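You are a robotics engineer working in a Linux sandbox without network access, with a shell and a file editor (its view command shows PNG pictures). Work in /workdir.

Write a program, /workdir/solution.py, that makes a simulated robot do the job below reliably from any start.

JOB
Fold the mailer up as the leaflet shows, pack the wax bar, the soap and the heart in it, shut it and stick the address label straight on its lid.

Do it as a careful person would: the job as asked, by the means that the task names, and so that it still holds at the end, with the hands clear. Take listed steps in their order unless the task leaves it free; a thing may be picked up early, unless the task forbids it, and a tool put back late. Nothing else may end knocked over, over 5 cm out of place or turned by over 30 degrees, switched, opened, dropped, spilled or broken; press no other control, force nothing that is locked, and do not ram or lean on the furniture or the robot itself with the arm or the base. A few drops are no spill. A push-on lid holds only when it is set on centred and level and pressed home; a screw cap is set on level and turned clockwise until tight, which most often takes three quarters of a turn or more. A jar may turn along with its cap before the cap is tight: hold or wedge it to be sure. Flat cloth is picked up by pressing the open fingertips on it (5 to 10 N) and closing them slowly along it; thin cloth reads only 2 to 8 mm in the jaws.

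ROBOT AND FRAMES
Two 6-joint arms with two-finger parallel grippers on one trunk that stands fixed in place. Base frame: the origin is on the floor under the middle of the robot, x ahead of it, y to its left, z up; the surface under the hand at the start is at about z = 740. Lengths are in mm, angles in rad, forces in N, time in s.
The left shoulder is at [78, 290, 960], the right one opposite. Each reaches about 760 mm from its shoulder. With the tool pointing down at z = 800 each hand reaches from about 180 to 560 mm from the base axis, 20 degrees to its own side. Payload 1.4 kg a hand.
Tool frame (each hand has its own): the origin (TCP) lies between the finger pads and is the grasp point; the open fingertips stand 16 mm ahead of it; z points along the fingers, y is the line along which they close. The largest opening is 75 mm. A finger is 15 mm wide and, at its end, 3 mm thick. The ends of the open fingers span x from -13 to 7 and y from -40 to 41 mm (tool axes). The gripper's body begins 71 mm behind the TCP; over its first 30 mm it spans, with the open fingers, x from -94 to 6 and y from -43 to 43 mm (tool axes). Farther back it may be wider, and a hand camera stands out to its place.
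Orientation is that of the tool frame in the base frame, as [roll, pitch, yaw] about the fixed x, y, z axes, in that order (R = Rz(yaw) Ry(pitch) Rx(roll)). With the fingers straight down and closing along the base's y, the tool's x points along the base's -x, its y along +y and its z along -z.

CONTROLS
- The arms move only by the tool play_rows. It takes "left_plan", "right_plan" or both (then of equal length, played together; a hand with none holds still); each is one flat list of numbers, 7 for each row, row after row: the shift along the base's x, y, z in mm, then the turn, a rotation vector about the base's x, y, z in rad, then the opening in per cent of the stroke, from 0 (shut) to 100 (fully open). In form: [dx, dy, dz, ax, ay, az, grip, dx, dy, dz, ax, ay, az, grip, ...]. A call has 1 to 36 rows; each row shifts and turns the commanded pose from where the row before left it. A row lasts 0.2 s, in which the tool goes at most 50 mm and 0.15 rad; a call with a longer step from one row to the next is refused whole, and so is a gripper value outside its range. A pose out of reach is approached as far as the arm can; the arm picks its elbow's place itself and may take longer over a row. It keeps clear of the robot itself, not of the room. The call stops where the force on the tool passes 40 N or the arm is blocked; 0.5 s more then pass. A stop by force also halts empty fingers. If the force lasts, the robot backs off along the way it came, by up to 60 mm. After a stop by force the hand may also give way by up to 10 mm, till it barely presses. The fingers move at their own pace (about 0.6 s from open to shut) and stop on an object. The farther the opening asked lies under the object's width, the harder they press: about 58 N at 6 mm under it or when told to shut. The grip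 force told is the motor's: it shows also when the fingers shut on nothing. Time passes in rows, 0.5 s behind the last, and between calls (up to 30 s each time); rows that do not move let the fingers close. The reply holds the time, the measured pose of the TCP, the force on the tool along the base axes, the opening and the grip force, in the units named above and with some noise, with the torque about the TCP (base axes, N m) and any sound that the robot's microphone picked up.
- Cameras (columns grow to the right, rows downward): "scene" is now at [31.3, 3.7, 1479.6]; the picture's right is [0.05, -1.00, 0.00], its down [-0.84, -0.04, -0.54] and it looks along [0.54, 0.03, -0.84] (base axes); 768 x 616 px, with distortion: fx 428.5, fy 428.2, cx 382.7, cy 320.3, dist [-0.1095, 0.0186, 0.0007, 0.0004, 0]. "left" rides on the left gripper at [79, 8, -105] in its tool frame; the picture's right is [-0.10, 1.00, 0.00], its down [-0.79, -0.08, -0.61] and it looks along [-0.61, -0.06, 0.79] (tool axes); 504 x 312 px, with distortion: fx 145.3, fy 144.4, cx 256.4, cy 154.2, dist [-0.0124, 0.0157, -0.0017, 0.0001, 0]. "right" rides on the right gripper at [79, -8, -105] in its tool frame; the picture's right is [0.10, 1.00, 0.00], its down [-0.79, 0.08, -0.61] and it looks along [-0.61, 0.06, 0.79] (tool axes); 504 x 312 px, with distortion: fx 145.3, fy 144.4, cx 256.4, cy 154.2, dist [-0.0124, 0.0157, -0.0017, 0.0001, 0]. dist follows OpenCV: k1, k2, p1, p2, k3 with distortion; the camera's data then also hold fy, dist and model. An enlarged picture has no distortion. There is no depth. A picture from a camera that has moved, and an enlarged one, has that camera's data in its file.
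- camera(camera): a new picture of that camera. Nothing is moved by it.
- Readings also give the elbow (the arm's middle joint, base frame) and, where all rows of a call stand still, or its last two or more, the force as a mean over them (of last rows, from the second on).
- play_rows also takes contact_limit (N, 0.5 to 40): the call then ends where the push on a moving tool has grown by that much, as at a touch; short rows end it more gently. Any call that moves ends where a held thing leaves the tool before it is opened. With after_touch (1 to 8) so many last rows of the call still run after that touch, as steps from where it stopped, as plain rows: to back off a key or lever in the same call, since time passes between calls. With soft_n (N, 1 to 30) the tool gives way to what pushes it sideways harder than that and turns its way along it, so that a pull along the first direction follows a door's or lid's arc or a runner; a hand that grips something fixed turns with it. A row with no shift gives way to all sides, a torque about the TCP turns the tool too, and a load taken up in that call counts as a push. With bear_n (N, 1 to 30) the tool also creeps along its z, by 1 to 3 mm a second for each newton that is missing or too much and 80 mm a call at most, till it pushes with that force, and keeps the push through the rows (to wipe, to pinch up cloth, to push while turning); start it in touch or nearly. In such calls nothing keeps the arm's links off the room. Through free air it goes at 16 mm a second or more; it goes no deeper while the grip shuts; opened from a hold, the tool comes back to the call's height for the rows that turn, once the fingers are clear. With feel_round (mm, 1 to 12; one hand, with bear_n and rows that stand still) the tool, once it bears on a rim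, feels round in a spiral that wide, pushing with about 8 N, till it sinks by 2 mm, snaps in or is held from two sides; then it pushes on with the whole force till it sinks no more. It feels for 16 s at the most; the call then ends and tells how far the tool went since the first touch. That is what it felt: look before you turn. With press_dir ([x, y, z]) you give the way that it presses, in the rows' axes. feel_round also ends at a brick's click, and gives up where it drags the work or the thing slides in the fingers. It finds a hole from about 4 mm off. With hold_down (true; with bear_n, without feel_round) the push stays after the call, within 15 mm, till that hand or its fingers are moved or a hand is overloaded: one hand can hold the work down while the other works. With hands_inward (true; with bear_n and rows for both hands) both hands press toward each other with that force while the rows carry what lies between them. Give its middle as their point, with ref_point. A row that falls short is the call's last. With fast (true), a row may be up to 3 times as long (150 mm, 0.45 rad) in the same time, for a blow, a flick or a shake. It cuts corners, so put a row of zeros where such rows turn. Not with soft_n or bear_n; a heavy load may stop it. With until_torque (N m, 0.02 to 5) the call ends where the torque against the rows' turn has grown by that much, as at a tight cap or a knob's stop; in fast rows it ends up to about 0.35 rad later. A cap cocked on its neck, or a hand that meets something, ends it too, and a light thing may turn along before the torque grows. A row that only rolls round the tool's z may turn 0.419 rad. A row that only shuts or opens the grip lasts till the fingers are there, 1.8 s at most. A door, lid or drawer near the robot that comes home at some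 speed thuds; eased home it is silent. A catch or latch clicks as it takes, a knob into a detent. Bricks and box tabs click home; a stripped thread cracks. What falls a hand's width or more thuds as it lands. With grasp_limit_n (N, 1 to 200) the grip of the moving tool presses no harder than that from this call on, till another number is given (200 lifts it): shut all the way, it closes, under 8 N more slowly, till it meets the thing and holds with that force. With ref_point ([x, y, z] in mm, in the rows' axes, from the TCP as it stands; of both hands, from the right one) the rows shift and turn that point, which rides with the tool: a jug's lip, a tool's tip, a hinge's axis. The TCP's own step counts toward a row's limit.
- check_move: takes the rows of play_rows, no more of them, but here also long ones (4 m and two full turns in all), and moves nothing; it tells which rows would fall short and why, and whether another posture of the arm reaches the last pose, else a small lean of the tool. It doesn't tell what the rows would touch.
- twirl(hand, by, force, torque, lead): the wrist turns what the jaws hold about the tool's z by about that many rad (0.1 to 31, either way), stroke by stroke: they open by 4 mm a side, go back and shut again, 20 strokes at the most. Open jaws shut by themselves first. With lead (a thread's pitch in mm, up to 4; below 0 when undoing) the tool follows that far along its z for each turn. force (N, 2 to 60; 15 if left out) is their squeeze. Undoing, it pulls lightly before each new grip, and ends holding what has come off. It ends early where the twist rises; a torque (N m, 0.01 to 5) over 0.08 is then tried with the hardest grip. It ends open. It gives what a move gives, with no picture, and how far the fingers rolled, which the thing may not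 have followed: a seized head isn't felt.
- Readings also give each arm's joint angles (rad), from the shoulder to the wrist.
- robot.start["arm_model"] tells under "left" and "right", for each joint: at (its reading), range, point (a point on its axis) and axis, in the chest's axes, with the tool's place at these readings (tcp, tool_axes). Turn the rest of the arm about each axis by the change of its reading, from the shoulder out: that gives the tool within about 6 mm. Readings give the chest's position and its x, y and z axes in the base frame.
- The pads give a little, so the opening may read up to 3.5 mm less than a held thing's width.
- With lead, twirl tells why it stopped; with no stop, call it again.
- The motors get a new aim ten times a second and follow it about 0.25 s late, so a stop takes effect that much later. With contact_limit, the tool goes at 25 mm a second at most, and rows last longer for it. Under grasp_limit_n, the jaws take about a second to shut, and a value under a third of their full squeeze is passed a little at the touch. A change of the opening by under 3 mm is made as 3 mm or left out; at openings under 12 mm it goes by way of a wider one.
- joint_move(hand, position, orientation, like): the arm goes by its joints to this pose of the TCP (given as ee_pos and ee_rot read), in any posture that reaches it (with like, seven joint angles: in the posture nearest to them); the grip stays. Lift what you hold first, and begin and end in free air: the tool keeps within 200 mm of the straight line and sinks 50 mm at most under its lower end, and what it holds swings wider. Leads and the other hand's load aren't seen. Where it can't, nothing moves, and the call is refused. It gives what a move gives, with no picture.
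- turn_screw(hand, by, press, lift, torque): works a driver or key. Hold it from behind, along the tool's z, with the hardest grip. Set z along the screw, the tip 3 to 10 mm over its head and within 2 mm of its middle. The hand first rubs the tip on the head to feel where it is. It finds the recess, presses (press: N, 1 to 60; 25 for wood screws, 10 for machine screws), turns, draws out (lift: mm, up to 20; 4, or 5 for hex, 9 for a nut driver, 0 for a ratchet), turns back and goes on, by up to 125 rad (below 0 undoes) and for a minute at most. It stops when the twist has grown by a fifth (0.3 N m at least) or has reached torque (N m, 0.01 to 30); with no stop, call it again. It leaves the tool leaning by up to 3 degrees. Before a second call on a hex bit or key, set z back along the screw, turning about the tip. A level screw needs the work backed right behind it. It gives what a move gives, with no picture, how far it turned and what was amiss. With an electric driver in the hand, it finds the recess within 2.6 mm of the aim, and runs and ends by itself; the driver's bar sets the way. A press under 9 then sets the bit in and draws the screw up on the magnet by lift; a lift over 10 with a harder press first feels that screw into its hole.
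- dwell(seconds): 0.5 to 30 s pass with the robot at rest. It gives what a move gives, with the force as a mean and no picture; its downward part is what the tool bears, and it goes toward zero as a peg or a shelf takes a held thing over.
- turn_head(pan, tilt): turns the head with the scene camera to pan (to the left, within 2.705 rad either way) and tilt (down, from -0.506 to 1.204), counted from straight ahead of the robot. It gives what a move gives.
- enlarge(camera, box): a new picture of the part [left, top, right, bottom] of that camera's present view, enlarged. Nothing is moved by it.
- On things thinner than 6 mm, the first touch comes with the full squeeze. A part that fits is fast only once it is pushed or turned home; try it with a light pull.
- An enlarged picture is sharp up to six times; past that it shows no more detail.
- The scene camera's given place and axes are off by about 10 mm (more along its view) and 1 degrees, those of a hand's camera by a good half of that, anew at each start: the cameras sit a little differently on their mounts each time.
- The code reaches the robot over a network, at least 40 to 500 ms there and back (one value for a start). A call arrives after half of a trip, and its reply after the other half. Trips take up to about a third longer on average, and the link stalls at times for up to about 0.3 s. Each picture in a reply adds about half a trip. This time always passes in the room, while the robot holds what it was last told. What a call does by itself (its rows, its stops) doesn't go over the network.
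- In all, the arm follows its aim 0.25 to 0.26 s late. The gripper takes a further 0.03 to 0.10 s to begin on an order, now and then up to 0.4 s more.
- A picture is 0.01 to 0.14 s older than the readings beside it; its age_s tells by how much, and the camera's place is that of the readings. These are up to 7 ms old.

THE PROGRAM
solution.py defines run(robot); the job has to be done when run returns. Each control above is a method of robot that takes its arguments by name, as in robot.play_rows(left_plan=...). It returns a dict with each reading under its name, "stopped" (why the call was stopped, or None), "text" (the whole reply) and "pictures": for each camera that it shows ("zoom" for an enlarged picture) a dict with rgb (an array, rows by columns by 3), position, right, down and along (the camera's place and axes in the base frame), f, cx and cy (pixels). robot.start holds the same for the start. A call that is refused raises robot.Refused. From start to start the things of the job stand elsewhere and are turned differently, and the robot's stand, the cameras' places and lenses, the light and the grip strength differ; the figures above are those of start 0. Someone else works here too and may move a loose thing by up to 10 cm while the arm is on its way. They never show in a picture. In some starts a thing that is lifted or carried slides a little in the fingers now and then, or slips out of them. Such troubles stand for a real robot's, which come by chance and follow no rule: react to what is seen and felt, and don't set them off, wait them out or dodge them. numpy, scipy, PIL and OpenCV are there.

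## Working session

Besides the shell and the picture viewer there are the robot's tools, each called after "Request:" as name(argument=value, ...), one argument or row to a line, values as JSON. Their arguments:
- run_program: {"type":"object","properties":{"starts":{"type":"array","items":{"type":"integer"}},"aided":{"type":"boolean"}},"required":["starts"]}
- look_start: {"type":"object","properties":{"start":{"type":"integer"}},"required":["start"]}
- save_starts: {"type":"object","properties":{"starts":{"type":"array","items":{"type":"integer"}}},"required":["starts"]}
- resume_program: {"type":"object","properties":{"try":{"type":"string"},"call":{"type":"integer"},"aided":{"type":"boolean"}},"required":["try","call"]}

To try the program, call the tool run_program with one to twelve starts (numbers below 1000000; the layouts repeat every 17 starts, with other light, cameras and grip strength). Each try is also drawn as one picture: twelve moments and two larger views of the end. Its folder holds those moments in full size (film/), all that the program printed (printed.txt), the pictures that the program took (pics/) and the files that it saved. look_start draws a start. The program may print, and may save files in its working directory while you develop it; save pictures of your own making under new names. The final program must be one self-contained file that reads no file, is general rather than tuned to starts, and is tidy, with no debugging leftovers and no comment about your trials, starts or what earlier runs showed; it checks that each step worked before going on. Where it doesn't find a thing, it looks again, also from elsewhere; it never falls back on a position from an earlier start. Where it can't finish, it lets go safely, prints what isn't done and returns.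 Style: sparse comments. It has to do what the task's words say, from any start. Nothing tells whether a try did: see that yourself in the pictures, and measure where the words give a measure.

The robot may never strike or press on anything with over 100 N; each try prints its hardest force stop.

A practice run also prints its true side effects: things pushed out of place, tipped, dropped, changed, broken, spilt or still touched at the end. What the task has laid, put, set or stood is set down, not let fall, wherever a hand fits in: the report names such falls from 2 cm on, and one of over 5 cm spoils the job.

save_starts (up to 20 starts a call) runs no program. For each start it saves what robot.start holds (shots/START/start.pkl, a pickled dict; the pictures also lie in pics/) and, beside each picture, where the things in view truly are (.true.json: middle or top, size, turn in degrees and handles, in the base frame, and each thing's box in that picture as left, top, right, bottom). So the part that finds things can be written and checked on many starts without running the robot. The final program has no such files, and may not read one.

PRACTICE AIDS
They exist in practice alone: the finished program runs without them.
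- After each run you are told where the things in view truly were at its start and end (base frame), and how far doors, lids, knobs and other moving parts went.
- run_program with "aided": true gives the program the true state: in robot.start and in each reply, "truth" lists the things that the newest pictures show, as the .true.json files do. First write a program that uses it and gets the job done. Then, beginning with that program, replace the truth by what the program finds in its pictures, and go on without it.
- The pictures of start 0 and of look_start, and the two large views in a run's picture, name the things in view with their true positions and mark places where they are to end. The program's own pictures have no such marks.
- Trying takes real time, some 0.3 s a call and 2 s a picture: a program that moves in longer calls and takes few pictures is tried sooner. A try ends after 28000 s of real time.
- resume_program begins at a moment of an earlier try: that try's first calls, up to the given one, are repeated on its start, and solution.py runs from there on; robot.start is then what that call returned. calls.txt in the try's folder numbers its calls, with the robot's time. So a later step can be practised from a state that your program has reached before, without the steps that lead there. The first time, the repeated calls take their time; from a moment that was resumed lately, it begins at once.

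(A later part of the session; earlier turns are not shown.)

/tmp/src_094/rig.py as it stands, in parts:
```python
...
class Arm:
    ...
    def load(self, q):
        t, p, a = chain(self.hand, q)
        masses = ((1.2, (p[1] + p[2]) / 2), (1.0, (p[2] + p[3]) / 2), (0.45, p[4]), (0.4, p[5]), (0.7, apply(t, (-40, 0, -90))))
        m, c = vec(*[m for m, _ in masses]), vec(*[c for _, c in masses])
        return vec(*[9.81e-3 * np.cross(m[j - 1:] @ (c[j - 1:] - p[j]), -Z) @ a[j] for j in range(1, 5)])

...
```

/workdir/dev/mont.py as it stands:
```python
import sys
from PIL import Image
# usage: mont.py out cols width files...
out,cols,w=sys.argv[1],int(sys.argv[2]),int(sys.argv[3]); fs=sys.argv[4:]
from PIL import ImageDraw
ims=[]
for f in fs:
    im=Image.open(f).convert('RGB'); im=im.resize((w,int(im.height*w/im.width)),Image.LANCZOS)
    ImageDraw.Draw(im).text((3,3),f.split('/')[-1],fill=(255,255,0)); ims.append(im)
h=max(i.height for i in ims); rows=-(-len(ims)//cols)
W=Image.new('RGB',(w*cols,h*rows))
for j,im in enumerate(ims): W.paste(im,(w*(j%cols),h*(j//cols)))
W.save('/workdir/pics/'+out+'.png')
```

Request:
run_program(
  starts=[134,151,168,135,136,137,138,139],
  aided=true,
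)

```text
start 134: the program ran to its end; ended at 1322 s after 559 calls; force stops 0; side effects: none; picture: runs/096_start134/film.png
truly, at the start (base frame, mm): mailer middle [478.0, -89.0, 741.0], turned -35.0 degrees; wax bar middle [375.0, 274.0, 748.0], turned 34.0 degrees; mailer inside top [481.0, -86.0, 743.0], turned -35.0 degrees; soap middle [558.0, 378.0, 748.0], turned 45.0 degrees; heart middle [648.0, 253.0, 748.0], turned 164.0 degrees; address label middle [412.0, -371.0, 815.0], turned -126.0 degrees; mailer left front ear middle [328.0, -92.0, 741.0], turned to -0.0 degrees (shut 90.0, open 0.0); mailer left wall top middle [344.0, 6.0, 741.0], turned to -0.0 degrees (shut 90.0, open 0.0); mailer left inner wall middle [316.0, 26.0, 741.0], turned to 0.0 degrees (shut 90.0, open 0.0); mailer left outer wall middle [372.0, -14.0, 741.0], turned to 0.0 degrees (shut 90.0, open 0.0); mailer front wall middle [426.0, -163.0, 741.0], turned to 0.0 degrees (shut 90.0, open 0.0); mailer left back ear middle [431.0, 54.0, 741.0], turned to 0.0 degrees (shut 90.0, open 0.0); mailer left lid wing middle [492.0, 122.0, 741.0], turned to 0.0 degrees (shut 90.0, open 0.0); mailer back wall middle [531.0, -15.0, 741.0], turned to -0.0 degrees (shut 90.0, open 0.0); mailer right front ear middle [526.0, -232.0, 741.0], turned to -0.0 degrees (shut 90.0, open 0.0); mailer right outer wall middle [584.0, -164.0, 741.0], turned to 0.0 degrees (shut 90.0, open 0.0)
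truly, at the end (base frame, mm): mailer middle [419.0, 26.0, 741.0], turned -63.0 degrees; mailer inside top [422.0, 28.0, 743.0], turned -63.0 degrees; soap middle [450.0, -23.0, 751.0], turned 32.0 degrees; heart middle [431.0, 32.0, 751.0], turned 118.0 degrees; address label middle [434.0, 12.0, 804.0], turned -63.0 degrees; label feeder middle [446.0, -394.0, 777.0], turned -126.0 degrees; mailer left wall top middle [375.0, 110.0, 804.0], turned to 90.7 degrees (shut 90.0, open 0.0); mailer left outer wall middle [374.0, 113.0, 773.0], turned to 89.6 degrees (shut 90.0, open 0.0); mailer left back ear middle [404.0, 125.0, 771.0], turned to 89.5 degrees (shut 90.0, open 0.0); mailer left inner wall middle [377.0, 107.0, 773.0], turned to 88.7 degrees (shut 90.0, open 0.0); mailer left lid wing middle [379.0, 104.0, 779.0], turned to 89.1 degrees (shut 90.0, open 0.0); mailer left front ear middle [346.0, 95.0, 772.0], turned to 89.5 degrees (shut 90.0, open 0.0)
truly, parts that move: mailer left front ear turns from 90 (shut) to 0 (open) degrees: -0 at the start, -3 to 164.6 on the way, 89.5 at the end; mailer left wall top turns from 90 (shut) to 0 (open) degrees: -0 at the start, -0 to 97.8 on the way, 90.7 at the end; mailer left inner wall turns from 90 (shut) to 0 (open) degrees: 0 at the start, 0 to 105.2 on the way, 88.7 at the end; mailer left outer wall turns from 90 (shut) to 0 (open) degrees: 0 at the start, 0 to 90.6 on the way, 89.6 at the end; mailer front wall turns from 90 (shut) to 0 (open) degrees: 0 at the start, 0 to 136 on the way, 89.2 at the end; mailer left back ear turns from 90 (shut) to 0 (open) degrees: 0 at the start, -45.2 to 159.2 on the way, 89.5 at the end; mailer left lid wing turns from 90 (shut) to 0 (open) degrees: 0 at the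 start, 0 to 152.2 on the way, 89.1 at the end; mailer back wall turns from 90 (shut) to 0 (open) degrees: -0 at the start, -0 to 151.3 on the way, 91.2 at the end

start 151: the program ran to its end; ended at 1303 s after 592 calls; force stops 0; side effects: none; picture: runs/096_start151/film.png
truly, at the start (base frame, mm): mailer middle [478.0, -89.0, 741.0], turned -35.0 degrees; wax bar middle [375.0, 274.0, 748.0], turned 34.0 degrees; mailer inside top [481.0, -86.0, 743.0], turned -35.0 degrees; soap middle [558.0, 378.0, 748.0], turned 45.0 degrees; heart middle [648.0, 253.0, 748.0], turned 164.0 degrees; address label middle [412.0, -371.0, 815.0], turned -126.0 degrees; label feeder middle [446.0, -394.0, 777.0], turned -126.0 degrees; mailer left inner wall middle [316.0, 26.0, 741.0], turned to 0.0 degrees (shut 90.0, open 0.0); mailer left wall top middle [344.0, 6.0, 741.0], turned to -0.0 degrees (shut 90.0, open 0.0); mailer left back ear middle [431.0, 54.0, 741.0], turned to 0.0 degrees (shut 90.0, open 0.0); mailer left outer wall middle [372.0, -14.0, 741.0], turned to 0.0 degrees (shut 90.0, open 0.0); mailer left lid wing middle [492.0, 122.0, 741.0], turned to 0.0 degrees (shut 90.0, open 0.0); mailer left front ear middle [328.0, -92.0, 741.0], turned to -0.0 degrees (shut 90.0, open 0.0); mailer back wall middle [531.0, -15.0, 741.0], turned to -0.0 degrees (shut 90.0, open 0.0); mailer front wall middle [426.0, -163.0, 741.0], turned to 0.0 degrees (shut 90.0, open 0.0); mailer lid middle [582.0, 57.0, 741.0], turned to -0.0 degrees (shut 90.0, open 0.0)
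truly, at the end (base frame, mm): mailer middle [413.0, 49.0, 741.0], turned -59.0 degrees; mailer inside top [416.0, 51.0, 743.0], turned -59.0 degrees; soap middle [448.0, 3.0, 751.0], turned 34.0 degrees; heart middle [428.0, 56.0, 751.0], turned 119.0 degrees; address label middle [427.0, 34.0, 804.0], turned -58.0 degrees; label feeder middle [446.0, -394.0, 777.0], turned -126.0 degrees; mailer left wall top middle [363.0, 130.0, 805.0], turned to 90.0 degrees (shut 90.0, open 0.0); mailer left outer wall middle [361.0, 133.0, 773.0], turned to 89.6 degrees (shut 90.0, open 0.0); mailer left back ear middle [391.0, 147.0, 771.0], turned to 89.5 degrees (shut 90.0, open 0.0); mailer left inner wall middle [365.0, 127.0, 774.0], turned to 89.4 degrees (shut 90.0, open 0.0); mailer left lid wing middle [368.0, 123.0, 779.0], turned to 89.1 degrees (shut 90.0, open 0.0); mailer left front ear middle [335.0, 112.0, 772.0], turned to 89.5 degrees (shut 90.0, open 0.0)
truly, parts that move: mailer left inner wall turns from 90 (shut) to 0 (open) degrees: 0 at the start, 0 to 110.5 on the way, 89.4 at the end; mailer left wall top turns from 90 (shut) to 0 (open) degrees: -0 at the start, -0 to 96.2 on the way, 90 at the end; mailer left back ear turns from 90 (shut) to 0 (open) degrees: 0 at the start, -50 to 158.1 on the way, 89.5 at the end; mailer left outer wall turns from 90 (shut) to 0 (open) degrees: 0 at the start, 0 to 90.7 on the way, 89.6 at the end; mailer left lid wing turns from 90 (shut) to 0 (open) degrees: 0 at the start, 0 to 150.2 on the way, 89.1 at the end; mailer left front ear turns from 90 (shut) to 0 (open) degrees: -0 at the start, -0.4 to 167.6 on the way, 89.5 at the end; mailer back wall turns from 90 (shut) to 0 (open) degrees: -0 at the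 start, -0 to 152.6 on the way, 91.1 at the end; mailer front wall turns from 90 (shut) to 0 (open) degrees: 0 at the start, 0 to 134.3 on the way, 89.3 at the end

start 168: the program ran to its end; ended at 1159 s after 561 calls; force stops 0; side effects: none; picture: runs/096_start168/film.png
truly, at the start (base frame, mm): mailer middle [478.0, -89.0, 741.0], turned -35.0 degrees; wax bar middle [375.0, 274.0, 748.0], turned 34.0 degrees; mailer inside top [481.0, -86.0, 743.0], turned -35.0 degrees; soap middle [558.0, 378.0, 748.0], turned 45.0 degrees; heart middle [648.0, 253.0, 748.0], turned 164.0 degrees; address label middle [412.0, -371.0, 815.0], turned -126.0 degrees; mailer left front ear middle [328.0, -92.0, 741.0], turned to -0.0 degrees (shut 90.0, open 0.0); mailer front wall middle [426.0, -163.0, 741.0], turned to 0.0 degrees (shut 90.0, open 0.0); mailer left outer wall middle [372.0, -14.0, 741.0], turned to 0.0 degrees (shut 90.0, open 0.0); mailer left wall top middle [344.0, 6.0, 741.0], turned to -0.0 degrees (shut 90.0, open 0.0); mailer left inner wall middle [316.0, 26.0, 741.0], turned to 0.0 degrees (shut 90.0, open 0.0); mailer left lid wing middle [492.0, 122.0, 741.0], turned to 0.0 degrees (shut 90.0, open 0.0); mailer left back ear middle [431.0, 54.0, 741.0], turned to 0.0 degrees (shut 90.0, open 0.0); mailer right front ear middle [526.0, -232.0, 741.0], turned to -0.0 degrees (shut 90.0, open 0.0); mailer back wall middle [531.0, -15.0, 741.0], turned to -0.0 degrees (shut 90.0, open 0.0); label feeder middle [446.0, -394.0, 777.0], turned -126.0 degrees
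truly, at the end (base frame, mm): mailer middle [420.0, 48.0, 741.0], turned -58.0 degrees; mailer inside top [423.0, 50.0, 743.0], turned -58.0 degrees; soap middle [453.0, 4.0, 751.0], turned 36.0 degrees; heart middle [431.0, 53.0, 751.0], turned 123.0 degrees; address label middle [432.0, 32.0, 804.0], turned -58.0 degrees; label feeder middle [446.0, -394.0, 777.0], turned -126.0 degrees; mailer left wall top middle [370.0, 129.0, 805.0], turned to 90.0 degrees (shut 90.0, open 0.0); mailer left outer wall middle [368.0, 132.0, 773.0], turned to 89.6 degrees (shut 90.0, open 0.0); mailer left back ear middle [397.0, 146.0, 771.0], turned to 89.5 degrees (shut 90.0, open 0.0); mailer left inner wall middle [372.0, 126.0, 774.0], turned to 89.3 degrees (shut 90.0, open 0.0); mailer left lid wing middle [374.0, 123.0, 779.0], turned to 89.1 degrees (shut 90.0, open 0.0); mailer left front ear middle [342.0, 112.0, 772.0], turned to 89.5 degrees (shut 90.0, open 0.0)
truly, parts that move: mailer left front ear turns from 90 (shut) to 0 (open) degrees: -0 at the start, -1.6 to 165.6 on the way, 89.5 at the end; mailer front wall turns from 90 (shut) to 0 (open) degrees: 0 at the start, 0 to 135.1 on the way, 89.2 at the end; mailer left outer wall turns from 90 (shut) to 0 (open) degrees: 0 at the start, 0 to 90.6 on the way, 89.6 at the end; mailer left wall top turns from 90 (shut) to 0 (open) degrees: -0 at the start, -0 to 95.6 on the way, 90 at the end; mailer left inner wall turns from 90 (shut) to 0 (open) degrees: 0 at the start, 0 to 111.9 on the way, 89.3 at the end; mailer left lid wing turns from 90 (shut) to 0 (open) degrees: 0 at the start, -0.2 to 149.7 on the way, 89.1 at the end; mailer left back ear turns from 90 (shut) to 0 (open) degrees: 0 at the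 start, -44.8 to 159.1 on the way, 89.5 at the end; mailer right front ear turns from 90 (shut) to 0 (open) degrees: -0 at the start, -1.6 to 161.8 on the way, 89.5 at the end

start 135: the program ran to its end; ended at 1233 s after 599 calls; force stops 0; side effects: none; picture: runs/096_start135/film.png
truly, at the start (base frame, mm): mailer middle [440.0, -240.0, 741.0], turned 32.0 degrees; wax bar middle [362.0, 147.0, 748.0], turned -152.0 degrees; mailer inside top [438.0, -236.0, 743.0], turned 32.0 degrees; soap middle [234.0, 158.0, 748.0], turned 97.0 degrees; heart middle [501.0, 98.0, 748.0], turned -107.0 degrees; address label middle [459.0, -469.0, 815.0], turned -84.0 degrees; mailer left outer wall middle [330.0, -308.0, 741.0], turned to -0.0 degrees (shut 90.0, open 0.0); mailer left wall top middle [300.0, -326.0, 741.0], turned to 0.0 degrees (shut 90.0, open 0.0); mailer left back ear middle [290.0, -227.0, 741.0], turned to 0.0 degrees (shut 90.0, open 0.0); mailer left inner wall middle [271.0, -344.0, 741.0], turned to 0.0 degrees (shut 90.0, open 0.0); mailer left front ear middle [384.0, -379.0, 741.0], turned to -0.0 degrees (shut 90.0, open 0.0); mailer back wall middle [393.0, -163.0, 741.0], turned to -0.0 degrees (shut 90.0, open 0.0); mailer front wall middle [488.0, -317.0, 741.0], turned to 0.0 degrees (shut 90.0, open 0.0); mailer left lid wing middle [252.0, -144.0, 741.0], turned to 0.0 degrees (shut 90.0, open 0.0); mailer lid middle [346.0, -87.0, 741.0], turned to -0.0 degrees (shut 90.0, open 0.0); label feeder middle [500.0, -464.0, 777.0], turned -84.0 degrees
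truly, at the end (base frame, mm): mailer middle [435.0, 50.0, 741.0], turned -59.0 degrees; wax bar middle [407.0, 96.0, 751.0], turned -150.0 degrees; mailer inside top [438.0, 52.0, 743.0], turned -59.0 degrees; heart middle [429.0, 46.0, 751.0], turned -60.0 degrees; address label middle [451.0, 38.0, 804.0], turned -59.0 degrees; label feeder middle [500.0, -464.0, 777.0], turned -84.0 degrees; mailer left wall top middle [385.0, 131.0, 805.0], turned to 89.7 degrees (shut 90.0, open 0.0); mailer left outer wall middle [384.0, 134.0, 773.0], turned to 89.6 degrees (shut 90.0, open 0.0); mailer left back ear middle [413.0, 148.0, 771.0], turned to 89.5 degrees (shut 90.0, open 0.0); mailer left inner wall middle [387.0, 128.0, 774.0], turned to 89.6 degrees (shut 90.0, open 0.0); mailer left lid wing middle [390.0, 125.0, 779.0], turned to 89.1 degrees (shut 90.0, open 0.0); mailer left front ear middle [357.0, 114.0, 772.0], turned to 89.5 degrees (shut 90.0, open 0.0)
truly, parts that move: mailer left outer wall turns from 90 (shut) to 0 (open) degrees: -0 at the start, -0 to 90.7 on the way, 89.6 at the end; mailer left wall top turns from 90 (shut) to 0 (open) degrees: 0 at the start, 0 to 98.5 on the way, 89.7 at the end; mailer left back ear turns from 90 (shut) to 0 (open) degrees: 0 at the start, -43.6 to 158 on the way, 89.5 at the end; mailer left inner wall turns from 90 (shut) to 0 (open) degrees: 0 at the start, 0 to 112.1 on the way, 89.6 at the end; mailer left front ear turns from 90 (shut) to 0 (open) degrees: -0 at the start, -0 to 167.7 on the way, 89.5 at the end; mailer back wall turns from 90 (shut) to 0 (open) degrees: -0 at the start, -0 to 150.9 on the way, 91.2 at the end; mailer front wall turns from 90 (shut) to 0 (open) degrees: 0 at the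 start, 0 to 130.5 on the way, 89.2 at the end; mailer left lid wing turns from 90 (shut) to 0 (open) degrees: 0 at the start, -0.2 to 150 on the way, 89.1 at the end

start 136: the program ran to its end; ended at 1160 s after 548 calls; force stops 0; side effects: none; picture: runs/096_start136/film.png
truly, at the start (base frame, mm): mailer middle [479.0, -118.0, 741.0], turned -10.0 degrees; wax bar middle [322.0, 362.0, 748.0], turned 64.0 degrees; mailer inside top [480.0, -114.0, 743.0], turned -10.0 degrees; soap middle [368.0, 249.0, 748.0], turned 149.0 degrees; heart middle [612.0, 395.0, 748.0], turned 148.0 degrees; address label middle [460.0, -385.0, 815.0], turned -90.0 degrees; mailer left wall top middle [317.0, -89.0, 741.0], turned to 0.0 degrees (shut 90.0, open 0.0); mailer left outer wall middle [351.0, -95.0, 741.0], turned to -0.0 degrees (shut 90.0, open 0.0); mailer left inner wall middle [283.0, -83.0, 741.0], turned to 0.0 degrees (shut 90.0, open 0.0); mailer left front ear middle [344.0, -184.0, 741.0], turned to -0.0 degrees (shut 90.0, open 0.0); mailer left back ear middle [376.0, -9.0, 741.0], turned to 0.0 degrees (shut 90.0, open 0.0); mailer front wall middle [463.0, -207.0, 741.0], turned to 0.0 degrees (shut 90.0, open 0.0); mailer back wall middle [495.0, -29.0, 741.0], turned to -0.0 degrees (shut 90.0, open 0.0); mailer left lid wing middle [402.0, 79.0, 741.0], turned to 0.0 degrees (shut 90.0, open 0.0); mailer lid middle [511.0, 59.0, 741.0], turned to -0.0 degrees (shut 90.0, open 0.0); mailer right front ear middle [582.0, -227.0, 741.0], turned to -0.0 degrees (shut 90.0, open 0.0)
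truly, at the end (base frame, mm): mailer middle [427.0, 37.0, 741.0], turned -61.0 degrees; mailer inside top [431.0, 39.0, 743.0], turned -61.0 degrees; heart middle [440.0, 44.0, 751.0], turned 117.0 degrees; address label middle [444.0, 21.0, 804.0], turned -61.0 degrees; label feeder middle [501.0, -385.0, 777.0], turned -90.0 degrees; mailer left wall top middle [380.0, 120.0, 804.0], turned to 92.2 degrees (shut 90.0, open 0.0); mailer left outer wall middle [379.0, 123.0, 773.0], turned to 89.6 degrees (shut 90.0, open 0.0); mailer left back ear middle [408.0, 136.0, 771.0], turned to 89.5 degrees (shut 90.0, open 0.0); mailer left inner wall middle [382.0, 117.0, 773.0], turned to 87.1 degrees (shut 90.0, open 0.0); mailer left lid wing middle [385.0, 113.0, 779.0], turned to 89.0 degrees (shut 90.0, open 0.0); mailer left front ear middle [352.0, 104.0, 772.0], turned to 89.5 degrees (shut 90.0, open 0.0)
truly, parts that move: mailer left wall top turns from 90 (shut) to 0 (open) degrees: 0 at the start, 0 to 98.6 on the way, 92.2 at the end; mailer left outer wall turns from 90 (shut) to 0 (open) degrees: -0 at the start, -0 to 90.6 on the way, 89.6 at the end; mailer left inner wall turns from 90 (shut) to 0 (open) degrees: 0 at the start, 0 to 105.8 on the way, 87.1 at the end; mailer left front ear turns from 90 (shut) to 0 (open) degrees: -0 at the start, -0 to 165.8 on the way, 89.5 at the end; mailer left back ear turns from 90 (shut) to 0 (open) degrees: 0 at the start, -51.6 to 159.4 on the way, 89.5 at the end; mailer front wall turns from 90 (shut) to 0 (open) degrees: 0 at the start, 0 to 132.4 on the way, 89.3 at the end; mailer back wall turns from 90 (shut) to 0 (open) degrees: -0 at the start, -0 to 153.1 on the way, 91.1 at the end; mailer left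 lid wing turns from 90 (shut) to 0 (open) degrees: 0 at the start, 0 to 150.1 on the way, 89 at the end

start 137: the program ran to its end; ended at 1223 s after 603 calls; force stops 0; side effects: none; picture: runs/096_start137/film.png
truly, at the start (base frame, mm): mailer middle [442.0, -37.0, 741.0], turned 147.0 degrees; wax bar middle [554.0, 331.0, 748.0], turned -63.0 degrees; mailer inside top [440.0, -41.0, 743.0], turned 147.0 degrees; soap middle [393.0, 353.0, 748.0], turned 103.0 degrees; heart middle [680.0, 166.0, 748.0], turned -176.0 degrees; address label middle [445.0, -344.0, 815.0], turned -123.0 degrees; mailer right back ear middle [292.0, -45.0, 741.0], turned to 0.0 degrees (shut 90.0, open 0.0); mailer back wall middle [393.0, -113.0, 741.0], turned to -0.0 degrees (shut 90.0, open 0.0); mailer right lid wing middle [251.0, -127.0, 741.0], turned to 0.0 degrees (shut 90.0, open 0.0); mailer lid middle [344.0, -187.0, 741.0], turned to -0.0 degrees (shut 90.0, open 0.0); mailer right outer wall middle [334.0, 34.0, 741.0], turned to -0.0 degrees (shut 90.0, open 0.0); mailer right wall top middle [304.0, 53.0, 741.0], turned to -0.0 degrees (shut 90.0, open 0.0); mailer right inner wall middle [276.0, 72.0, 741.0], turned to -0.0 degrees (shut 90.0, open 0.0); mailer tuck flap middle [297.0, -259.0, 741.0], turned to -0.0 degrees (shut 90.0, open 0.0); mailer left back ear middle [495.0, -178.0, 741.0], turned to 0.0 degrees (shut 90.0, open 0.0); mailer left lid wing middle [436.0, -248.0, 741.0], turned to 0.0 degrees (shut 90.0, open 0.0)
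truly, at the end (base frame, mm): mailer middle [425.0, 43.0, 741.0], turned -61.0 degrees; wax bar middle [402.0, 93.0, 751.0], turned 26.0 degrees; mailer inside top [428.0, 45.0, 743.0], turned -61.0 degrees; heart middle [420.0, 43.0, 751.0], turned -62.0 degrees; address label middle [439.0, 25.0, 804.0], turned -61.0 degrees; label feeder middle [479.0, -367.0, 777.0], turned -123.0 degrees; mailer left wall top middle [378.0, 126.0, 805.0], turned to 89.9 degrees (shut 90.0, open 0.0); mailer left outer wall middle [376.0, 129.0, 773.0], turned to 89.6 degrees (shut 90.0, open 0.0); mailer left back ear middle [406.0, 142.0, 771.0], turned to 89.5 degrees (shut 90.0, open 0.0); mailer left inner wall middle [380.0, 123.0, 774.0], turned to 89.5 degrees (shut 90.0, open 0.0); mailer left lid wing middle [382.0, 120.0, 779.0], turned to 89.1 degrees (shut 90.0, open 0.0); mailer left front ear middle [349.0, 110.0, 772.0], turned to 89.5 degrees (shut 90.0, open 0.0)
truly, parts that move: mailer right back ear turns from 90 (shut) to 0 (open) degrees: 0 at the start, -22.3 to 155.8 on the way, 89.5 at the end; mailer back wall turns from 90 (shut) to 0 (open) degrees: -0 at the start, -0 to 152.1 on the way, 91.1 at the end; mailer right lid wing turns from 90 (shut) to 0 (open) degrees: 0 at the start, 0 to 147.9 on the way, 89 at the end; mailer lid turns from 90 (shut) to 0 (open) degrees: -0 at the start, -6.2 to 91.2 on the way, 91.2 at the end; mailer right outer wall turns from 90 (shut) to 0 (open) degrees: -0 at the start, -0 to 90.4 on the way, 89.6 at the end; mailer right wall top turns from 90 (shut) to 0 (open) degrees: -0 at the start, -0 to 99.7 on the way, 92.6 at the end; mailer right inner wall turns from 90 (shut) to 0 (open) degrees: -0 at the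 start, -0 to 107.9 on the way, 86.8 at the end; mailer tuck flap turns from 90 (shut) to 0 (open) degrees: -0 at the start, -1.2 to 117.9 on the way, 88.4 at the end

start 138: the program ran to its end; ended at 1229 s after 601 calls; force stops 1, the hardest at 40 N; side effects: none; picture: runs/096_start138/film.png
truly, at the start (base frame, mm): mailer middle [341.0, -151.0, 741.0], turned -111.0 degrees; wax bar middle [430.0, 287.0, 748.0], turned 74.0 degrees; mailer inside top [344.0, -153.0, 743.0], turned -111.0 degrees; soap middle [629.0, 174.0, 748.0], turned 175.0 degrees; heart middle [536.0, 133.0, 748.0], turned -67.0 degrees; address label middle [305.0, -453.0, 815.0], turned -78.0 degrees; mailer right outer wall middle [294.0, -273.0, 741.0], turned to -0.0 degrees (shut 90.0, open 0.0); mailer right wall top middle [281.0, -305.0, 741.0], turned to 0.0 degrees (shut 90.0, open 0.0); mailer right back ear middle [380.0, -296.0, 741.0], turned to 0.0 degrees (shut 90.0, open 0.0); mailer back wall middle [425.0, -184.0, 741.0], turned to -0.0 degrees (shut 90.0, open 0.0); mailer right front ear middle [214.0, -232.0, 741.0], turned to -0.0 degrees (shut 90.0, open 0.0); mailer front wall middle [256.0, -119.0, 741.0], turned to 0.0 degrees (shut 90.0, open 0.0); mailer right inner wall middle [269.0, -337.0, 741.0], turned to 0.0 degrees (shut 90.0, open 0.0); mailer right lid wing middle [469.0, -319.0, 741.0], turned to 0.0 degrees (shut 90.0, open 0.0); label feeder middle [345.0, -445.0, 777.0], turned -78.0 degrees; mailer lid middle [508.0, -216.0, 741.0], turned to -0.0 degrees (shut 90.0, open 0.0)
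truly, at the end (base frame, mm): mailer middle [406.0, 43.0, 741.0], turned -60.0 degrees; wax bar middle [384.0, 90.0, 751.0], turned 26.0 degrees; mailer inside top [409.0, 45.0, 743.0], turned -60.0 degrees; soap middle [431.0, 1.0, 751.0], turned -145.0 degrees; heart middle [399.0, 39.0, 751.0], turned -58.0 degrees; address label middle [418.0, 23.0, 804.0], turned -59.0 degrees; label feeder middle [345.0, -445.0, 777.0], turned -78.0 degrees; mailer left wall top middle [357.0, 125.0, 804.0], turned to 91.7 degrees (shut 90.0, open 0.0); mailer left outer wall middle [356.0, 128.0, 773.0], turned to 89.6 degrees (shut 90.0, open 0.0); mailer left back ear middle [385.0, 142.0, 771.0], turned to 89.5 degrees (shut 90.0, open 0.0); mailer left inner wall middle [359.0, 122.0, 773.0], turned to 87.6 degrees (shut 90.0, open 0.0); mailer left lid wing middle [362.0, 119.0, 779.0], turned to 89.1 degrees (shut 90.0, open 0.0); mailer left front ear middle [329.0, 109.0, 772.0], turned to 89.5 degrees (shut 90.0, open 0.0)
truly, parts that move: mailer right outer wall turns from 90 (shut) to 0 (open) degrees: -0 at the start, -0 to 90.4 on the way, 89.6 at the end; mailer right wall top turns from 90 (shut) to 0 (open) degrees: 0 at the start, 0 to 99.7 on the way, 91.7 at the end; mailer right back ear turns from 90 (shut) to 0 (open) degrees: 0 at the start, -43.5 to 156.1 on the way, 89.5 at the end; mailer back wall turns from 90 (shut) to 0 (open) degrees: -0 at the start, -0 to 150.9 on the way, 91.1 at the end; mailer right front ear turns from 90 (shut) to 0 (open) degrees: -0 at the start, -4.5 to 162.9 on the way, 89.5 at the end; mailer front wall turns from 90 (shut) to 0 (open) degrees: 0 at the start, 0 to 136.9 on the way, 89.3 at the end; mailer right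 inner wall turns from 90 (shut) to 0 (open) degrees: 0 at the start, 0 to 104.3 on the way, 87.7 at the end; mailer right lid wing turns from 90 (shut) to 0 (open) degrees: 0 at the start, 0 to 147.7 on the way, 89 at the end
Trouble: the back wall doesn't stay up

start 139: the program ran to its end; ended at 1231 s after 583 calls; force stops 0; side effects: none; picture: runs/096_start139/film.png
truly, at the start (base frame, mm): mailer middle [431.0, -85.0, 741.0], turned -134.0 degrees; wax bar middle [366.0, 154.0, 748.0], turned -45.0 degrees; mailer inside top [434.0, -88.0, 743.0], turned -134.0 degrees; soap middle [351.0, 308.0, 748.0], turned 121.0 degrees; heart middle [606.0, 190.0, 748.0], turned 165.0 degrees; address label middle [513.0, -461.0, 815.0], turned -53.0 degrees; mailer right front ear middle [283.0, -109.0, 741.0], turned to -0.0 degrees (shut 90.0, open 0.0); mailer right outer wall middle [340.0, -178.0, 741.0], turned to -0.0 degrees (shut 90.0, open 0.0); mailer right wall top middle [316.0, -202.0, 741.0], turned to 0.0 degrees (shut 90.0, open 0.0); mailer right inner wall middle [292.0, -227.0, 741.0], turned to 0.0 degrees (shut 90.0, open 0.0); mailer front wall middle [367.0, -22.0, 741.0], turned to 0.0 degrees (shut 90.0, open 0.0); mailer left front ear middle [452.0, 64.0, 741.0], turned to -0.0 degrees (shut 90.0, open 0.0); mailer right back ear middle [410.0, -234.0, 741.0], turned to 0.0 degrees (shut 90.0, open 0.0); mailer back wall middle [496.0, -148.0, 741.0], turned to -0.0 degrees (shut 90.0, open 0.0); mailer left outer wall middle [522.0, 8.0, 741.0], turned to -0.0 degrees (shut 90.0, open 0.0); mailer left wall top middle [547.0, 33.0, 741.0], turned to 0.0 degrees (shut 90.0, open 0.0)
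truly, at the end (base frame, mm): mailer middle [414.0, 49.0, 741.0], turned -59.0 degrees; mailer inside top [417.0, 51.0, 743.0], turned -59.0 degrees; heart middle [408.0, 48.0, 751.0], turned -61.0 degrees; address label middle [425.0, 32.0, 804.0], turned -59.0 degrees; label feeder middle [546.0, -436.0, 777.0], turned -53.0 degrees; mailer left wall top middle [365.0, 131.0, 805.0], turned to 90.4 degrees (shut 90.0, open 0.0); mailer left outer wall middle [363.0, 133.0, 773.0], turned to 89.6 degrees (shut 90.0, open 0.0); mailer left back ear middle [393.0, 147.0, 771.0], turned to 89.5 degrees (shut 90.0, open 0.0); mailer left inner wall middle [367.0, 127.0, 773.0], turned to 88.9 degrees (shut 90.0, open 0.0); mailer left lid wing middle [369.0, 124.0, 779.0], turned to 89.1 degrees (shut 90.0, open 0.0); mailer left front ear middle [337.0, 114.0, 772.0], turned to 89.5 degrees (shut 90.0, open 0.0)
truly, parts that move: mailer right front ear turns from 90 (shut) to 0 (open) degrees: -0 at the start, -0.8 to 161.2 on the way, 89.5 at the end; mailer right outer wall turns from 90 (shut) to 0 (open) degrees: -0 at the start, -0 to 90.4 on the way, 89.6 at the end; mailer right wall top turns from 90 (shut) to 0 (open) degrees: 0 at the start, 0 to 99.6 on the way, 91.4 at the end; mailer right inner wall turns from 90 (shut) to 0 (open) degrees: 0 at the start, 0 to 102.3 on the way, 87.9 at the end; mailer front wall turns from 90 (shut) to 0 (open) degrees: 0 at the start, 0 to 134.6 on the way, 89.2 at the end; mailer left front ear turns from 90 (shut) to 0 (open) degrees: -0 at the start, -0.8 to 168.2 on the way, 89.5 at the end; mailer right back ear turns from 90 (shut) to 0 (open) degrees: 0 at the start, -50.3 to 156.5 on the way, 89.5 at the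 end; mailer back wall turns from 90 (shut) to 0 (open) degrees: -0 at the start, -0 to 152.7 on the way, 91.2 at the end
```

```bash
cd /workdir; cp /tmp/solution_095.py solution.py; for s in 134 151 168 135 138; do echo "## $s"; sed -n '/==== 11/,/==== 12/p' runs/096_start$s/log.txt | grep -v 'search\|hsnap.*[0-9]$\|^go\|====\|CHECK' | sed -E 's/ [LR](frontE|backE|outer|top|inner)=[0-9.]+//g' | cut -c1-170; done; grep -n 'snap' runs/096_start134/log.txt | head -20
```

```text
## 134
  LOWROOM 498 left 0.06 [  5.  42.  47.  85.  66. -24.]
  LOWROOM 498 left 0.03 [ 18.  53.  31.  86.  57. -33.]
look 0.71 [419.6 40.3 -60.4] front=88.7 back=89.5 lid=-0.1 tuck=48.0 Lwing=88.5 Rwing=90.4 
501   snap 66 pushed tuck flap=106 lid=14
502   hsnap 67 @=(419, 26, 741, -63, 0)
502 pushed L[-23.1  29.6 157.9] e[-13.1 -11.3  -2.2] f[ 1.4  1.6 -5.2] g57.7
504   snap 68 wedged tuck flap=127 lid=7 @=(420, 26, 741, -63, 0)
505   hsnap 69 
505 wedged L[-16.3  28.4 151.1] e[-6.3 -8.  -3.7] f[ 0.3  1.2 -3. ] g37.5
507   snap 70 led tuck flap=129 lid=69
508   hsnap 71 
508 led L[-15.3 -30.3  78.5] e[-5.3  1.6 -4.5] f[-0.4 -0.6 -1.8] g37.8
510   snap 72 swung tuck flap=101 lid=75 @=(421, 27, 741, -63, 0)
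511   hsnap 73 
511 swung L[-12.3 -40.5  80.1] e[-4.  -3.7 -5.9] f[-0.2 -0.9 -0.9] g41.9
513   snap 74 down tuck flap=88 lid=91 @=(420, 27, 741, -62, 0)
514   hsnap 75 
514 down L[-12.4 -50.1  53.1] e[-4.9  1.5 -0.5] f[ 0.3 -0.2 -4.2] g62.3
515 f L[-12.6 -47.8  53.6] e[-5.1  3.8 -0.1] f[ 0.2 -0.7 -8. ] g62.3
516 f L[-13.1 -45.7  54.5] e[-5.6  5.9  0.9] f[ -0.1  -1.6 -14.1] g62.6
518 off L[-21.4 -53.4 130.8] e[-1.5  1.7 -0.4] f[-0.2 -0.4  0.5] g62.0
look 0.42 [419.9 40.7 -60.1] front=88.7 back=89.5 lid=90.5 tuck=89.0 Lwing=88.5 Rwing=90.4 
lid 86.16
## 151
look 0.69 [416.0 46.6 -59.5] front=88.8 back=89.9 lid=-0.9 tuck=48.0 Lwing=87.4 Rwing=88.1 
536   snap 72 pushed tuck flap=103 lid=10
537   hsnap 73 
537 pushed L[-10.   33.  162.6] e[ 0.  -8.1  2.3] f[ 0.   1.2 -4.8] g57.9
539   snap 74 wedged tuck flap=118
540   hsnap 75 
540 wedged L[-10.4  28.6 160.3] e[-0.4 -8.   5.4] f[ 0.2  1.2 -5.1] g37.9
542   snap 76 led tuck flap=121 lid=69 Rlid wing=89 @=(415, 50, 741, -59, 0)
543   hsnap 77 
543 led L[ -9.1 -34.5  79.9] e[ 0.9 -1.9 -2.5] f[-0.4  0.6 -2.1] g38.1
545   snap 78 swung tuck flap=102 lid=72 @=(416, 50, 741, -59, 0)
546   hsnap 79 
546 swung L[ -7.7 -40.2  83.9] e[ 0.6 -2.7 -1.6] f[-0.  -0.3 -2.1] g41.8
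548   snap 80 down tuck flap=88 lid=91 @=(414, 50, 741, -58, 0)
549   hsnap 81 
549 down L[-11.  -50.3  51.8] e[-3.6  1.8 -1.2] f[ 0.1 -0.8 -3.7] g62.7
550 f L[-11.3 -48.8  52.3] e[-3.8  3.3 -0.8] f[ 0.  -1.2 -7.7] g62.9
551 f L[-11.8 -47.2  53.1] e[-4.3  4.8  0.1] f[ -0.   -1.4 -13.9] g63.0
553 off L[-18.2 -56.9 129.2] e[ 0.6 -0.8 -0.5] f[ 0.2  0.  -0.1] g62.6
look 0.43 [415.9 46.8 -59.1] front=88.8 back=89.9 lid=90.5 tuck=89.0 Lwing=87.4 Rwing=88.1 
lid 86.16
## 168
look 0.72 [419.7 44.7 -59.3] front=88.7 back=90.2 lid=-1.7 tuck=48.0 Lwing=86.8 Rwing=86.8 
503   snap 62 pushed tuck flap=103 lid=9
504   hsnap 63 
504 pushed L[-14.9  37.4 163.2] e[-4.9 -4.5  2.8] f[ 1.2  1.  -5.9] g57.6
506   snap 64 wedged tuck flap=119
507   hsnap 65 
507 wedged L[-14.3  30.3 158.9] e[-4.3 -6.9  3.7] f[ 1.3  1.4 -5.5] g38.4
509   snap 66 led tuck flap=121 lid=69 Llid wing=89 Rlid wing=89 @=(421, 49, 741, -59, 0)
510   hsnap 67 
510 led L[-13.8 -34.7  78.7] e[-3.8 -1.8 -3.3] f[ 1.5  2.5 -2.5] g38.1
512   snap 68 swung tuck flap=102 lid=72 @=(422, 49, 741, -59, 0)
513   hsnap 69 
513 swung L[-12.2 -38.9  83. ] e[-4.  -1.  -2.1] f[ 0.5 -0.4 -2.3] g41.7
515   snap 70 down tuck flap=88 lid=91 @=(421, 49, 741, -58, 0)
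516   hsnap 71 
516 down L[-12.7 -49.1  50.6] e[-5.3  3.3 -2.1] f[ 0.4 -0.7 -3.3] g62.1
517 f L[-13.  -48.5  51. ] e[-5.5  3.8 -1.7] f[ 0.2 -1.  -7.4] g62.4
518 f L[-13.5 -46.7  52.1] e[-6.   5.6 -0.5] f[  0.1  -1.3 -13.8] g62.7
520 off L[-25.4 -53.2 129.1] e[-5.   2.1  0.3] f[ 0.3 -0.  -0.1] g62.1
look 0.49 [421.4 45.0 -58.9] front=88.7 back=90.2 lid=90.5 tuck=89.0 Lwing=86.8 Rwing=86.8 
lid 86.16
## 135
look 0.7 [423.0 44.5 -60.2] front=89.1 back=89.7 lid=-1.0 tuck=48.0 Lwing=86.9 Rwing=86.9 
542   snap 69 pushed tuck flap=106 lid=11
543   hsnap 70 
543 pushed L[ -9.7  31.6 160.8] e[  0.3 -10.2   0.4] f[-0.8  1.4 -4. ] g57.8
545   snap 71 wedged tuck flap=120
546   hsnap 72 
546 wedged L[-10.6  27.8 158.3] e[-0.6 -9.4  3.2] f[ 0.5  1.8 -4.7] g37.3
548   snap 73 led lid=70 Llid wing=89 Rlid wing=89 @=(434, 49, 741, -59, 0)
549   hsnap 74 
549 led L[-10.7 -35.6  78.9] e[-0.7 -3.3 -3.8] f[-0.2  1.5 -2.8] g37.3
551   snap 75 swung tuck flap=102 lid=72 @=(436, 50, 741, -59, 0)
552   hsnap 76 
552 swung L[ -8.5 -39.9  84.9] e[-0.3 -2.7 -0.8] f[-0.3 -0.6 -2.4] g41.2
554   snap 77 down tuck flap=88 lid=91 @=(435, 50, 741, -58, 0)
555   hsnap 78 
555 down L[ -9.7 -50.5  51.5] e[-2.2  1.4 -1.8] f[-0.4 -0.8 -3. ] g62.0
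556 f L[ -8.5 -50.8  50.8] e[-1.   1.  -2.5] f[-0.9 -1.2 -6.4] g62.0
557 f L[ -8.9 -50.8  49.8] e[-1.4  1.  -3.5] f[ -1.2  -1.4 -12. ] g62.4
559 off L[-16.  -59.  126.3] e[ 0.1 -0.2 -0.4] f[-0.4 -0.1  0.3] g61.7
look 0.48 [424.1 45.3 -60.1] front=89.1 back=89.7 lid=90.5 tuck=89.0 Lwing=86.9 Rwing=86.9 
lid 84.6
## 138
look 0.63 [414.4 42.5 -59.9] front=89.9 back=89.8 lid=-1.3 tuck=48.0 Lwing=88.8 Rwing=86.1 
543   snap 70 pushed tuck flap=100 lid=10
544   hsnap 71 
544 pushed L[-11.   29.9 160.5] e[ -1.  -12.3   0.1] f[ 0.2  2.1 -4.4] g58.8
546   snap 72 wedged tuck flap=115
547   hsnap 73 
547 wedged L[-11.4  25.  157. ] e[ -1.4 -12.6   1.9] f[ 0.7  2.3 -4.6] g38.8
549   snap 74 led lid=70 Rlid wing=89
550   hsnap 75 
550 led L[-11.7 -36.8  80.7] e[-1.7 -4.6 -2. ] f[ 4.   5.5 -2.3] g38.1
552   snap 76 swung tuck flap=103 lid=72 @=(408, 44, 741, -60, 0)
553   hsnap 77 
553 swung L[ -9.  -42.   85.2] e[-0.7 -4.8 -0.5] f[ 1.   0.8 -3.6] g41.5
555   snap 78 down tuck flap=88 lid=91 @=(406, 44, 741, -59, 0)
556   hsnap 79 
556 down L[-11.  -53.8  52.2] e[-3.6 -1.9 -1. ] f[ 0.9  0.9 -4.9] g61.9
557 f L[-10.7 -53.2  52.3] e[-3.2 -1.3 -1. ] f[ 0.9  0.8 -8.8] g62.2
558 f L[-10.7 -51.2  53. ] e[-3.2  0.6 -0.3] f[  0.5   0.3 -14.6] g62.6
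560 off L[-19.1 -64.  130.3] e[-1.4 -3.3  0.7] f[ 1.2  1.8 -1.4] g61.9
look 0.47 [412.9 41.6 -59.3] front=89.9 back=89.8 lid=90.5 tuck=89.0 Lwing=88.8 Rwing=86.1 
lid 86.16
226:501   snap 66 pushed tuck flap=106 lid=14
227:502   hsnap 67 @=(419, 26, 741, -63, 0)
229:504   snap 68 wedged tuck flap=127 lid=7 @=(420, 26, 741, -63, 0)
230:505   hsnap 69 
232:507   snap 70 led tuck flap=129 lid=69
233:508   hsnap 71 
235:510   snap 72 swung tuck flap=101 lid=75 @=(421, 27, 741, -63, 0)
236:511   hsnap 73 
238:513   snap 74 down tuck flap=88 lid=91 @=(420, 27, 741, -62, 0)
239:514   hsnap 75 
```

```bash
cd /workdir && sed -n 496,522p runs/096_start134/calls.txt | tr '\n' ';'; echo; cat dev/lib.py | head -40; python3 - <<'E'
import pickle,numpy as np
np.set_printoptions(precision=1,suppress=True,linewidth=200)
for s in (134,151,168,135,138):
    n,st=pickle.load(open(f'runs/096_start{s}/cp_10.pkl','rb'))
    rig=st[0][2]['rig'][2]
    for h in ('left','right'): print(s,h,rig['arm'][h][2]['x'],len(rig['arm'][h][2]['shots']))
E
grep -n 'calib\|shot\|err' runs/096_start134/log.txt | head -30; sed -n 1,30p runs/096_start134/log.txt | cut -c1-200
```

```text
496 1183.5 s enlarge;497 1184.4 s enlarge;498 1188.0 s play_rows;499 1188.5 s enlarge;500 1192.4 s play_rows;501 1192.8 s enlarge;502 1193.5 s enlarge;503 1196.4 s play_rows;504 1196.7 s enlarge;505 1197.3 s enlarge;506 1202.0 s play_rows;507 1202.4 s enlarge;508 1203.0 s enlarge;509 1206.7 s play_rows;510 1207.0 s enlarge;511 1207.6 s enlarge;512 1210.3 s play_rows;513 1210.7 s enlarge;514 1211.3 s enlarge;515 1212.8 s play_rows;516 1214.2 s play_rows;517 1218.1 s dwell;518 1221.2 s play_rows;519 1224.6 s play_rows;520 1225.1 s enlarge;521 1230.3 s play_rows;522 1230.6 s enlarge;
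import time,sys,os,pickle,json,glob
os.chdir('/workdir')
_files=[l.strip() for l in open('dev/order.txt') if l.strip()]
exec(compile(''.join(open(f).read() for f in _files),'<src>','exec'),globals())
np.set_printoptions(precision=1, suppress=True, linewidth=200)
def load_pic(path):
    d=json.load(open(path.replace('.png','.json'))); d['rgb']=cv2.imread(path)[...,::-1]; return d
def truth_of(s):
    out={}
    for g in glob.glob(f'shots/{s}/pics/*.true.json'):
        d=json.load(open(g)); out|={t['name']:t for t in (d if isinstance(d,list) else d['things'])}
    return out
134 left [ -1.3  -0.4  -0.1  -4.6  -1.7  -3.  -33.8  -0.5   0.3   0.3  -0.7   1.3  -2.2  -5.7   3.9  -0.    0.4  -0.6   0.1  -0.    0.4   0.7] 8
134 right [  1.5   0.3   0.3   5.4   1.5   0.7  33.8   0.5  -5.8   0.8  -1.3   1.5  -1.7  -3.1 -10.2  -1.    0.5   0.1   0.1  -0.1   0.5   1. ] 9
151 left [ -0.1  -0.6   0.1  -4.7  -1.7  -2.7 -18.9  -0.3  -0.8   0.3  -0.3   0.1  -5.5   0.3  -7.8  -0.2   0.5  -0.5   0.1  -0.1   0.5   0.6] 6
151 right [ 0.   0.7 -0.1  5.4  1.3  1.  18.9  0.3 -5.8  0.6 -1.3  0.  -6.  10.1  0.9 -0.1  0.4  0.3  0.  -0.   0.4  0.9] 9
168 left [  0.1  -1.    0.7  -4.9  -1.7  -2.1 -16.8  -0.1  -1.9   0.4  -0.5  -0.1   2.1   3.1  -7.8  -0.3  -0.3  -0.3   0.   -0.    0.4   1.1] 5
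168 right [ -0.    0.2  -0.1   5.4   1.3   0.7  16.8   0.1  -5.8   0.4  -1.   -0.   -5.4  -3.6 -14.3   0.2   0.4  -0.2   0.   -0.    0.5   0.7] 9
135 left [ 1.  -0.3  0.9  4.2  2.2 -3.5 13.7 -3.4 -7.2 -0.1 -1.6 -1.   0.3 -7.3 -2.4 -0.2  0.2 -0.8  0.1 -0.1  0.4  1.2] 8
135 right [ -0.7  -0.8   0.2   1.6  -0.2   2.  -13.7   3.4  -3.9   0.2  -0.4  -0.7  -3.    1.3  -5.1   0.2   0.5   0.2   0.1  -0.    0.4   0.7] 9
138 left [-0.1 -0.5  0.7 -1.4 -0.7  0.5  3.4 -0.1 -2.5 -0.1 -1.1  0.1 -2.  -1.9 -1.3  0.   0.7 -0.7  0.1 -0.   0.5  1. ] 8
138 right [ 0.1  0.3  0.3 -3.6  0.6  1.1 -3.4  0.1  1.  -0.2 -1.1  0.1  4.4 -1.7 -6.7 -0.7  0.2 -0.1  0.1  0.   0.5  0.4] 9
2:calibrated left 8 [ 0.7 -0.3  3.6  6.5] True
4:calibrated right 9 [ 0.7 -0.7  4.7  9.9] True
  LOWROOM 1 left 0.03 [22.  8. 87. 86. 90. 24.]
calibrated left 8 [ 0.7 -0.3  3.6  6.5] True
  LOWROOM 23 left 0.0 [ 40.  66.  14.  85. 106.  28.]
calibrated right 9 [ 0.7 -0.7  4.7  9.9] True
survey 287.8 600 [-6.   7.5 -0. ] [488.0 -80.0 -33.0] 
CHECKPOINT survey call 45 t 91.9 cpu 8
==== 0 moving the goods aside
good wax bar 0.83 (array([363.8, 285.5]), 36)
good soap 0.8 (array([543.8, 396.5]), 45)
good heart 1.23 (array([638.3, 276.5]), 165)
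park wax bar (41, 15, 0) [470. 458. 740.] 0
good wax bar 0.81 (array([365.3, 288.5]), 36)
early -0.18
good wax bar 0.89 (array([467.3, 456.5]), 21)
good soap 0.79 (array([543.8, 396.5]), 45)
good heart 1.23 (array([638.3, 276.5]), 165)
park heart (45, 35, -8) [370. 458. 740.] 0
good heart 1.42 (array([642.8, 276.5]), 165)
early 1.89
good wax bar 0.89 (array([467.3, 456.5]), 21)
good soap 0.8 (array([543.8, 396.5]), 45)
good heart 1.21 (array([362.3, 462.5]), 162)
CHECKPOINT 0 call 70 t 145.1 cpu 10
==== 1 raising the back wall
plan [482.0 -72.3 -33.0]  -> [466.7 -20.3 -33.0]  [-105.  180.] [  45. -105.]
74 stroke L[477.  210.  746.5] e[ 6.9 -0.2  3.8] f[-0.7  1.8 -5.2] g0.0 R[ 435.  -107.7  744.7] e[-5.7  2.9  2. ] f[ 0.   2.5 -5. ] g0.0
plan [469.2 -21.1 -33.4]  -> [492.8 -28.0 0.0]  [-90. 210.] [ -45. -105.]
79 stroke L[369.3 154.2 741.9] e[ 4.9 -1.  -0.8] f[-1.9 -0.9 -3.2] g0.0 R[ 487.  -139.5  744.8] e[ 1.3 -0.6  2.1] f[ 2.3  0.3 -5.1] g0.0
plan [491.3 -33.4 -9.5]  -> [427.8 -10.0 0.0]  [-60. 210.] [ -15. -105.]
84 stroke L[335.6 204.5 745.2] e[ 9.8 -1.1  2.5] f[-2.7  0.3 -5.4] g0.0 R[ 383.8 -108.5  743.3] e[-9.3 -3.1  0.6] f[-0.9  1.5 -4.9] g0.0
```

```bash
cd /workdir && P=runs/096_start134; Q=runs/096_start151; python3 dev/mont.py a 5 384 $P/s66.jpg $P/s68.jpg $P/s70.jpg $P/s72.jpg $P/s74.jpg $P/s67.jpg $P/s69.jpg $P/s71.jpg $P/s73.jpg $P/s75.jpg $Q/s72.jpg $Q/s74.jpg $Q/s76.jpg $Q/s78.jpg $Q/s80.jpg $Q/s73.jpg $Q/s75.jpg $Q/s77.jpg $Q/s79.jpg $Q/s81.jpg
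```

```text
(no output)
```

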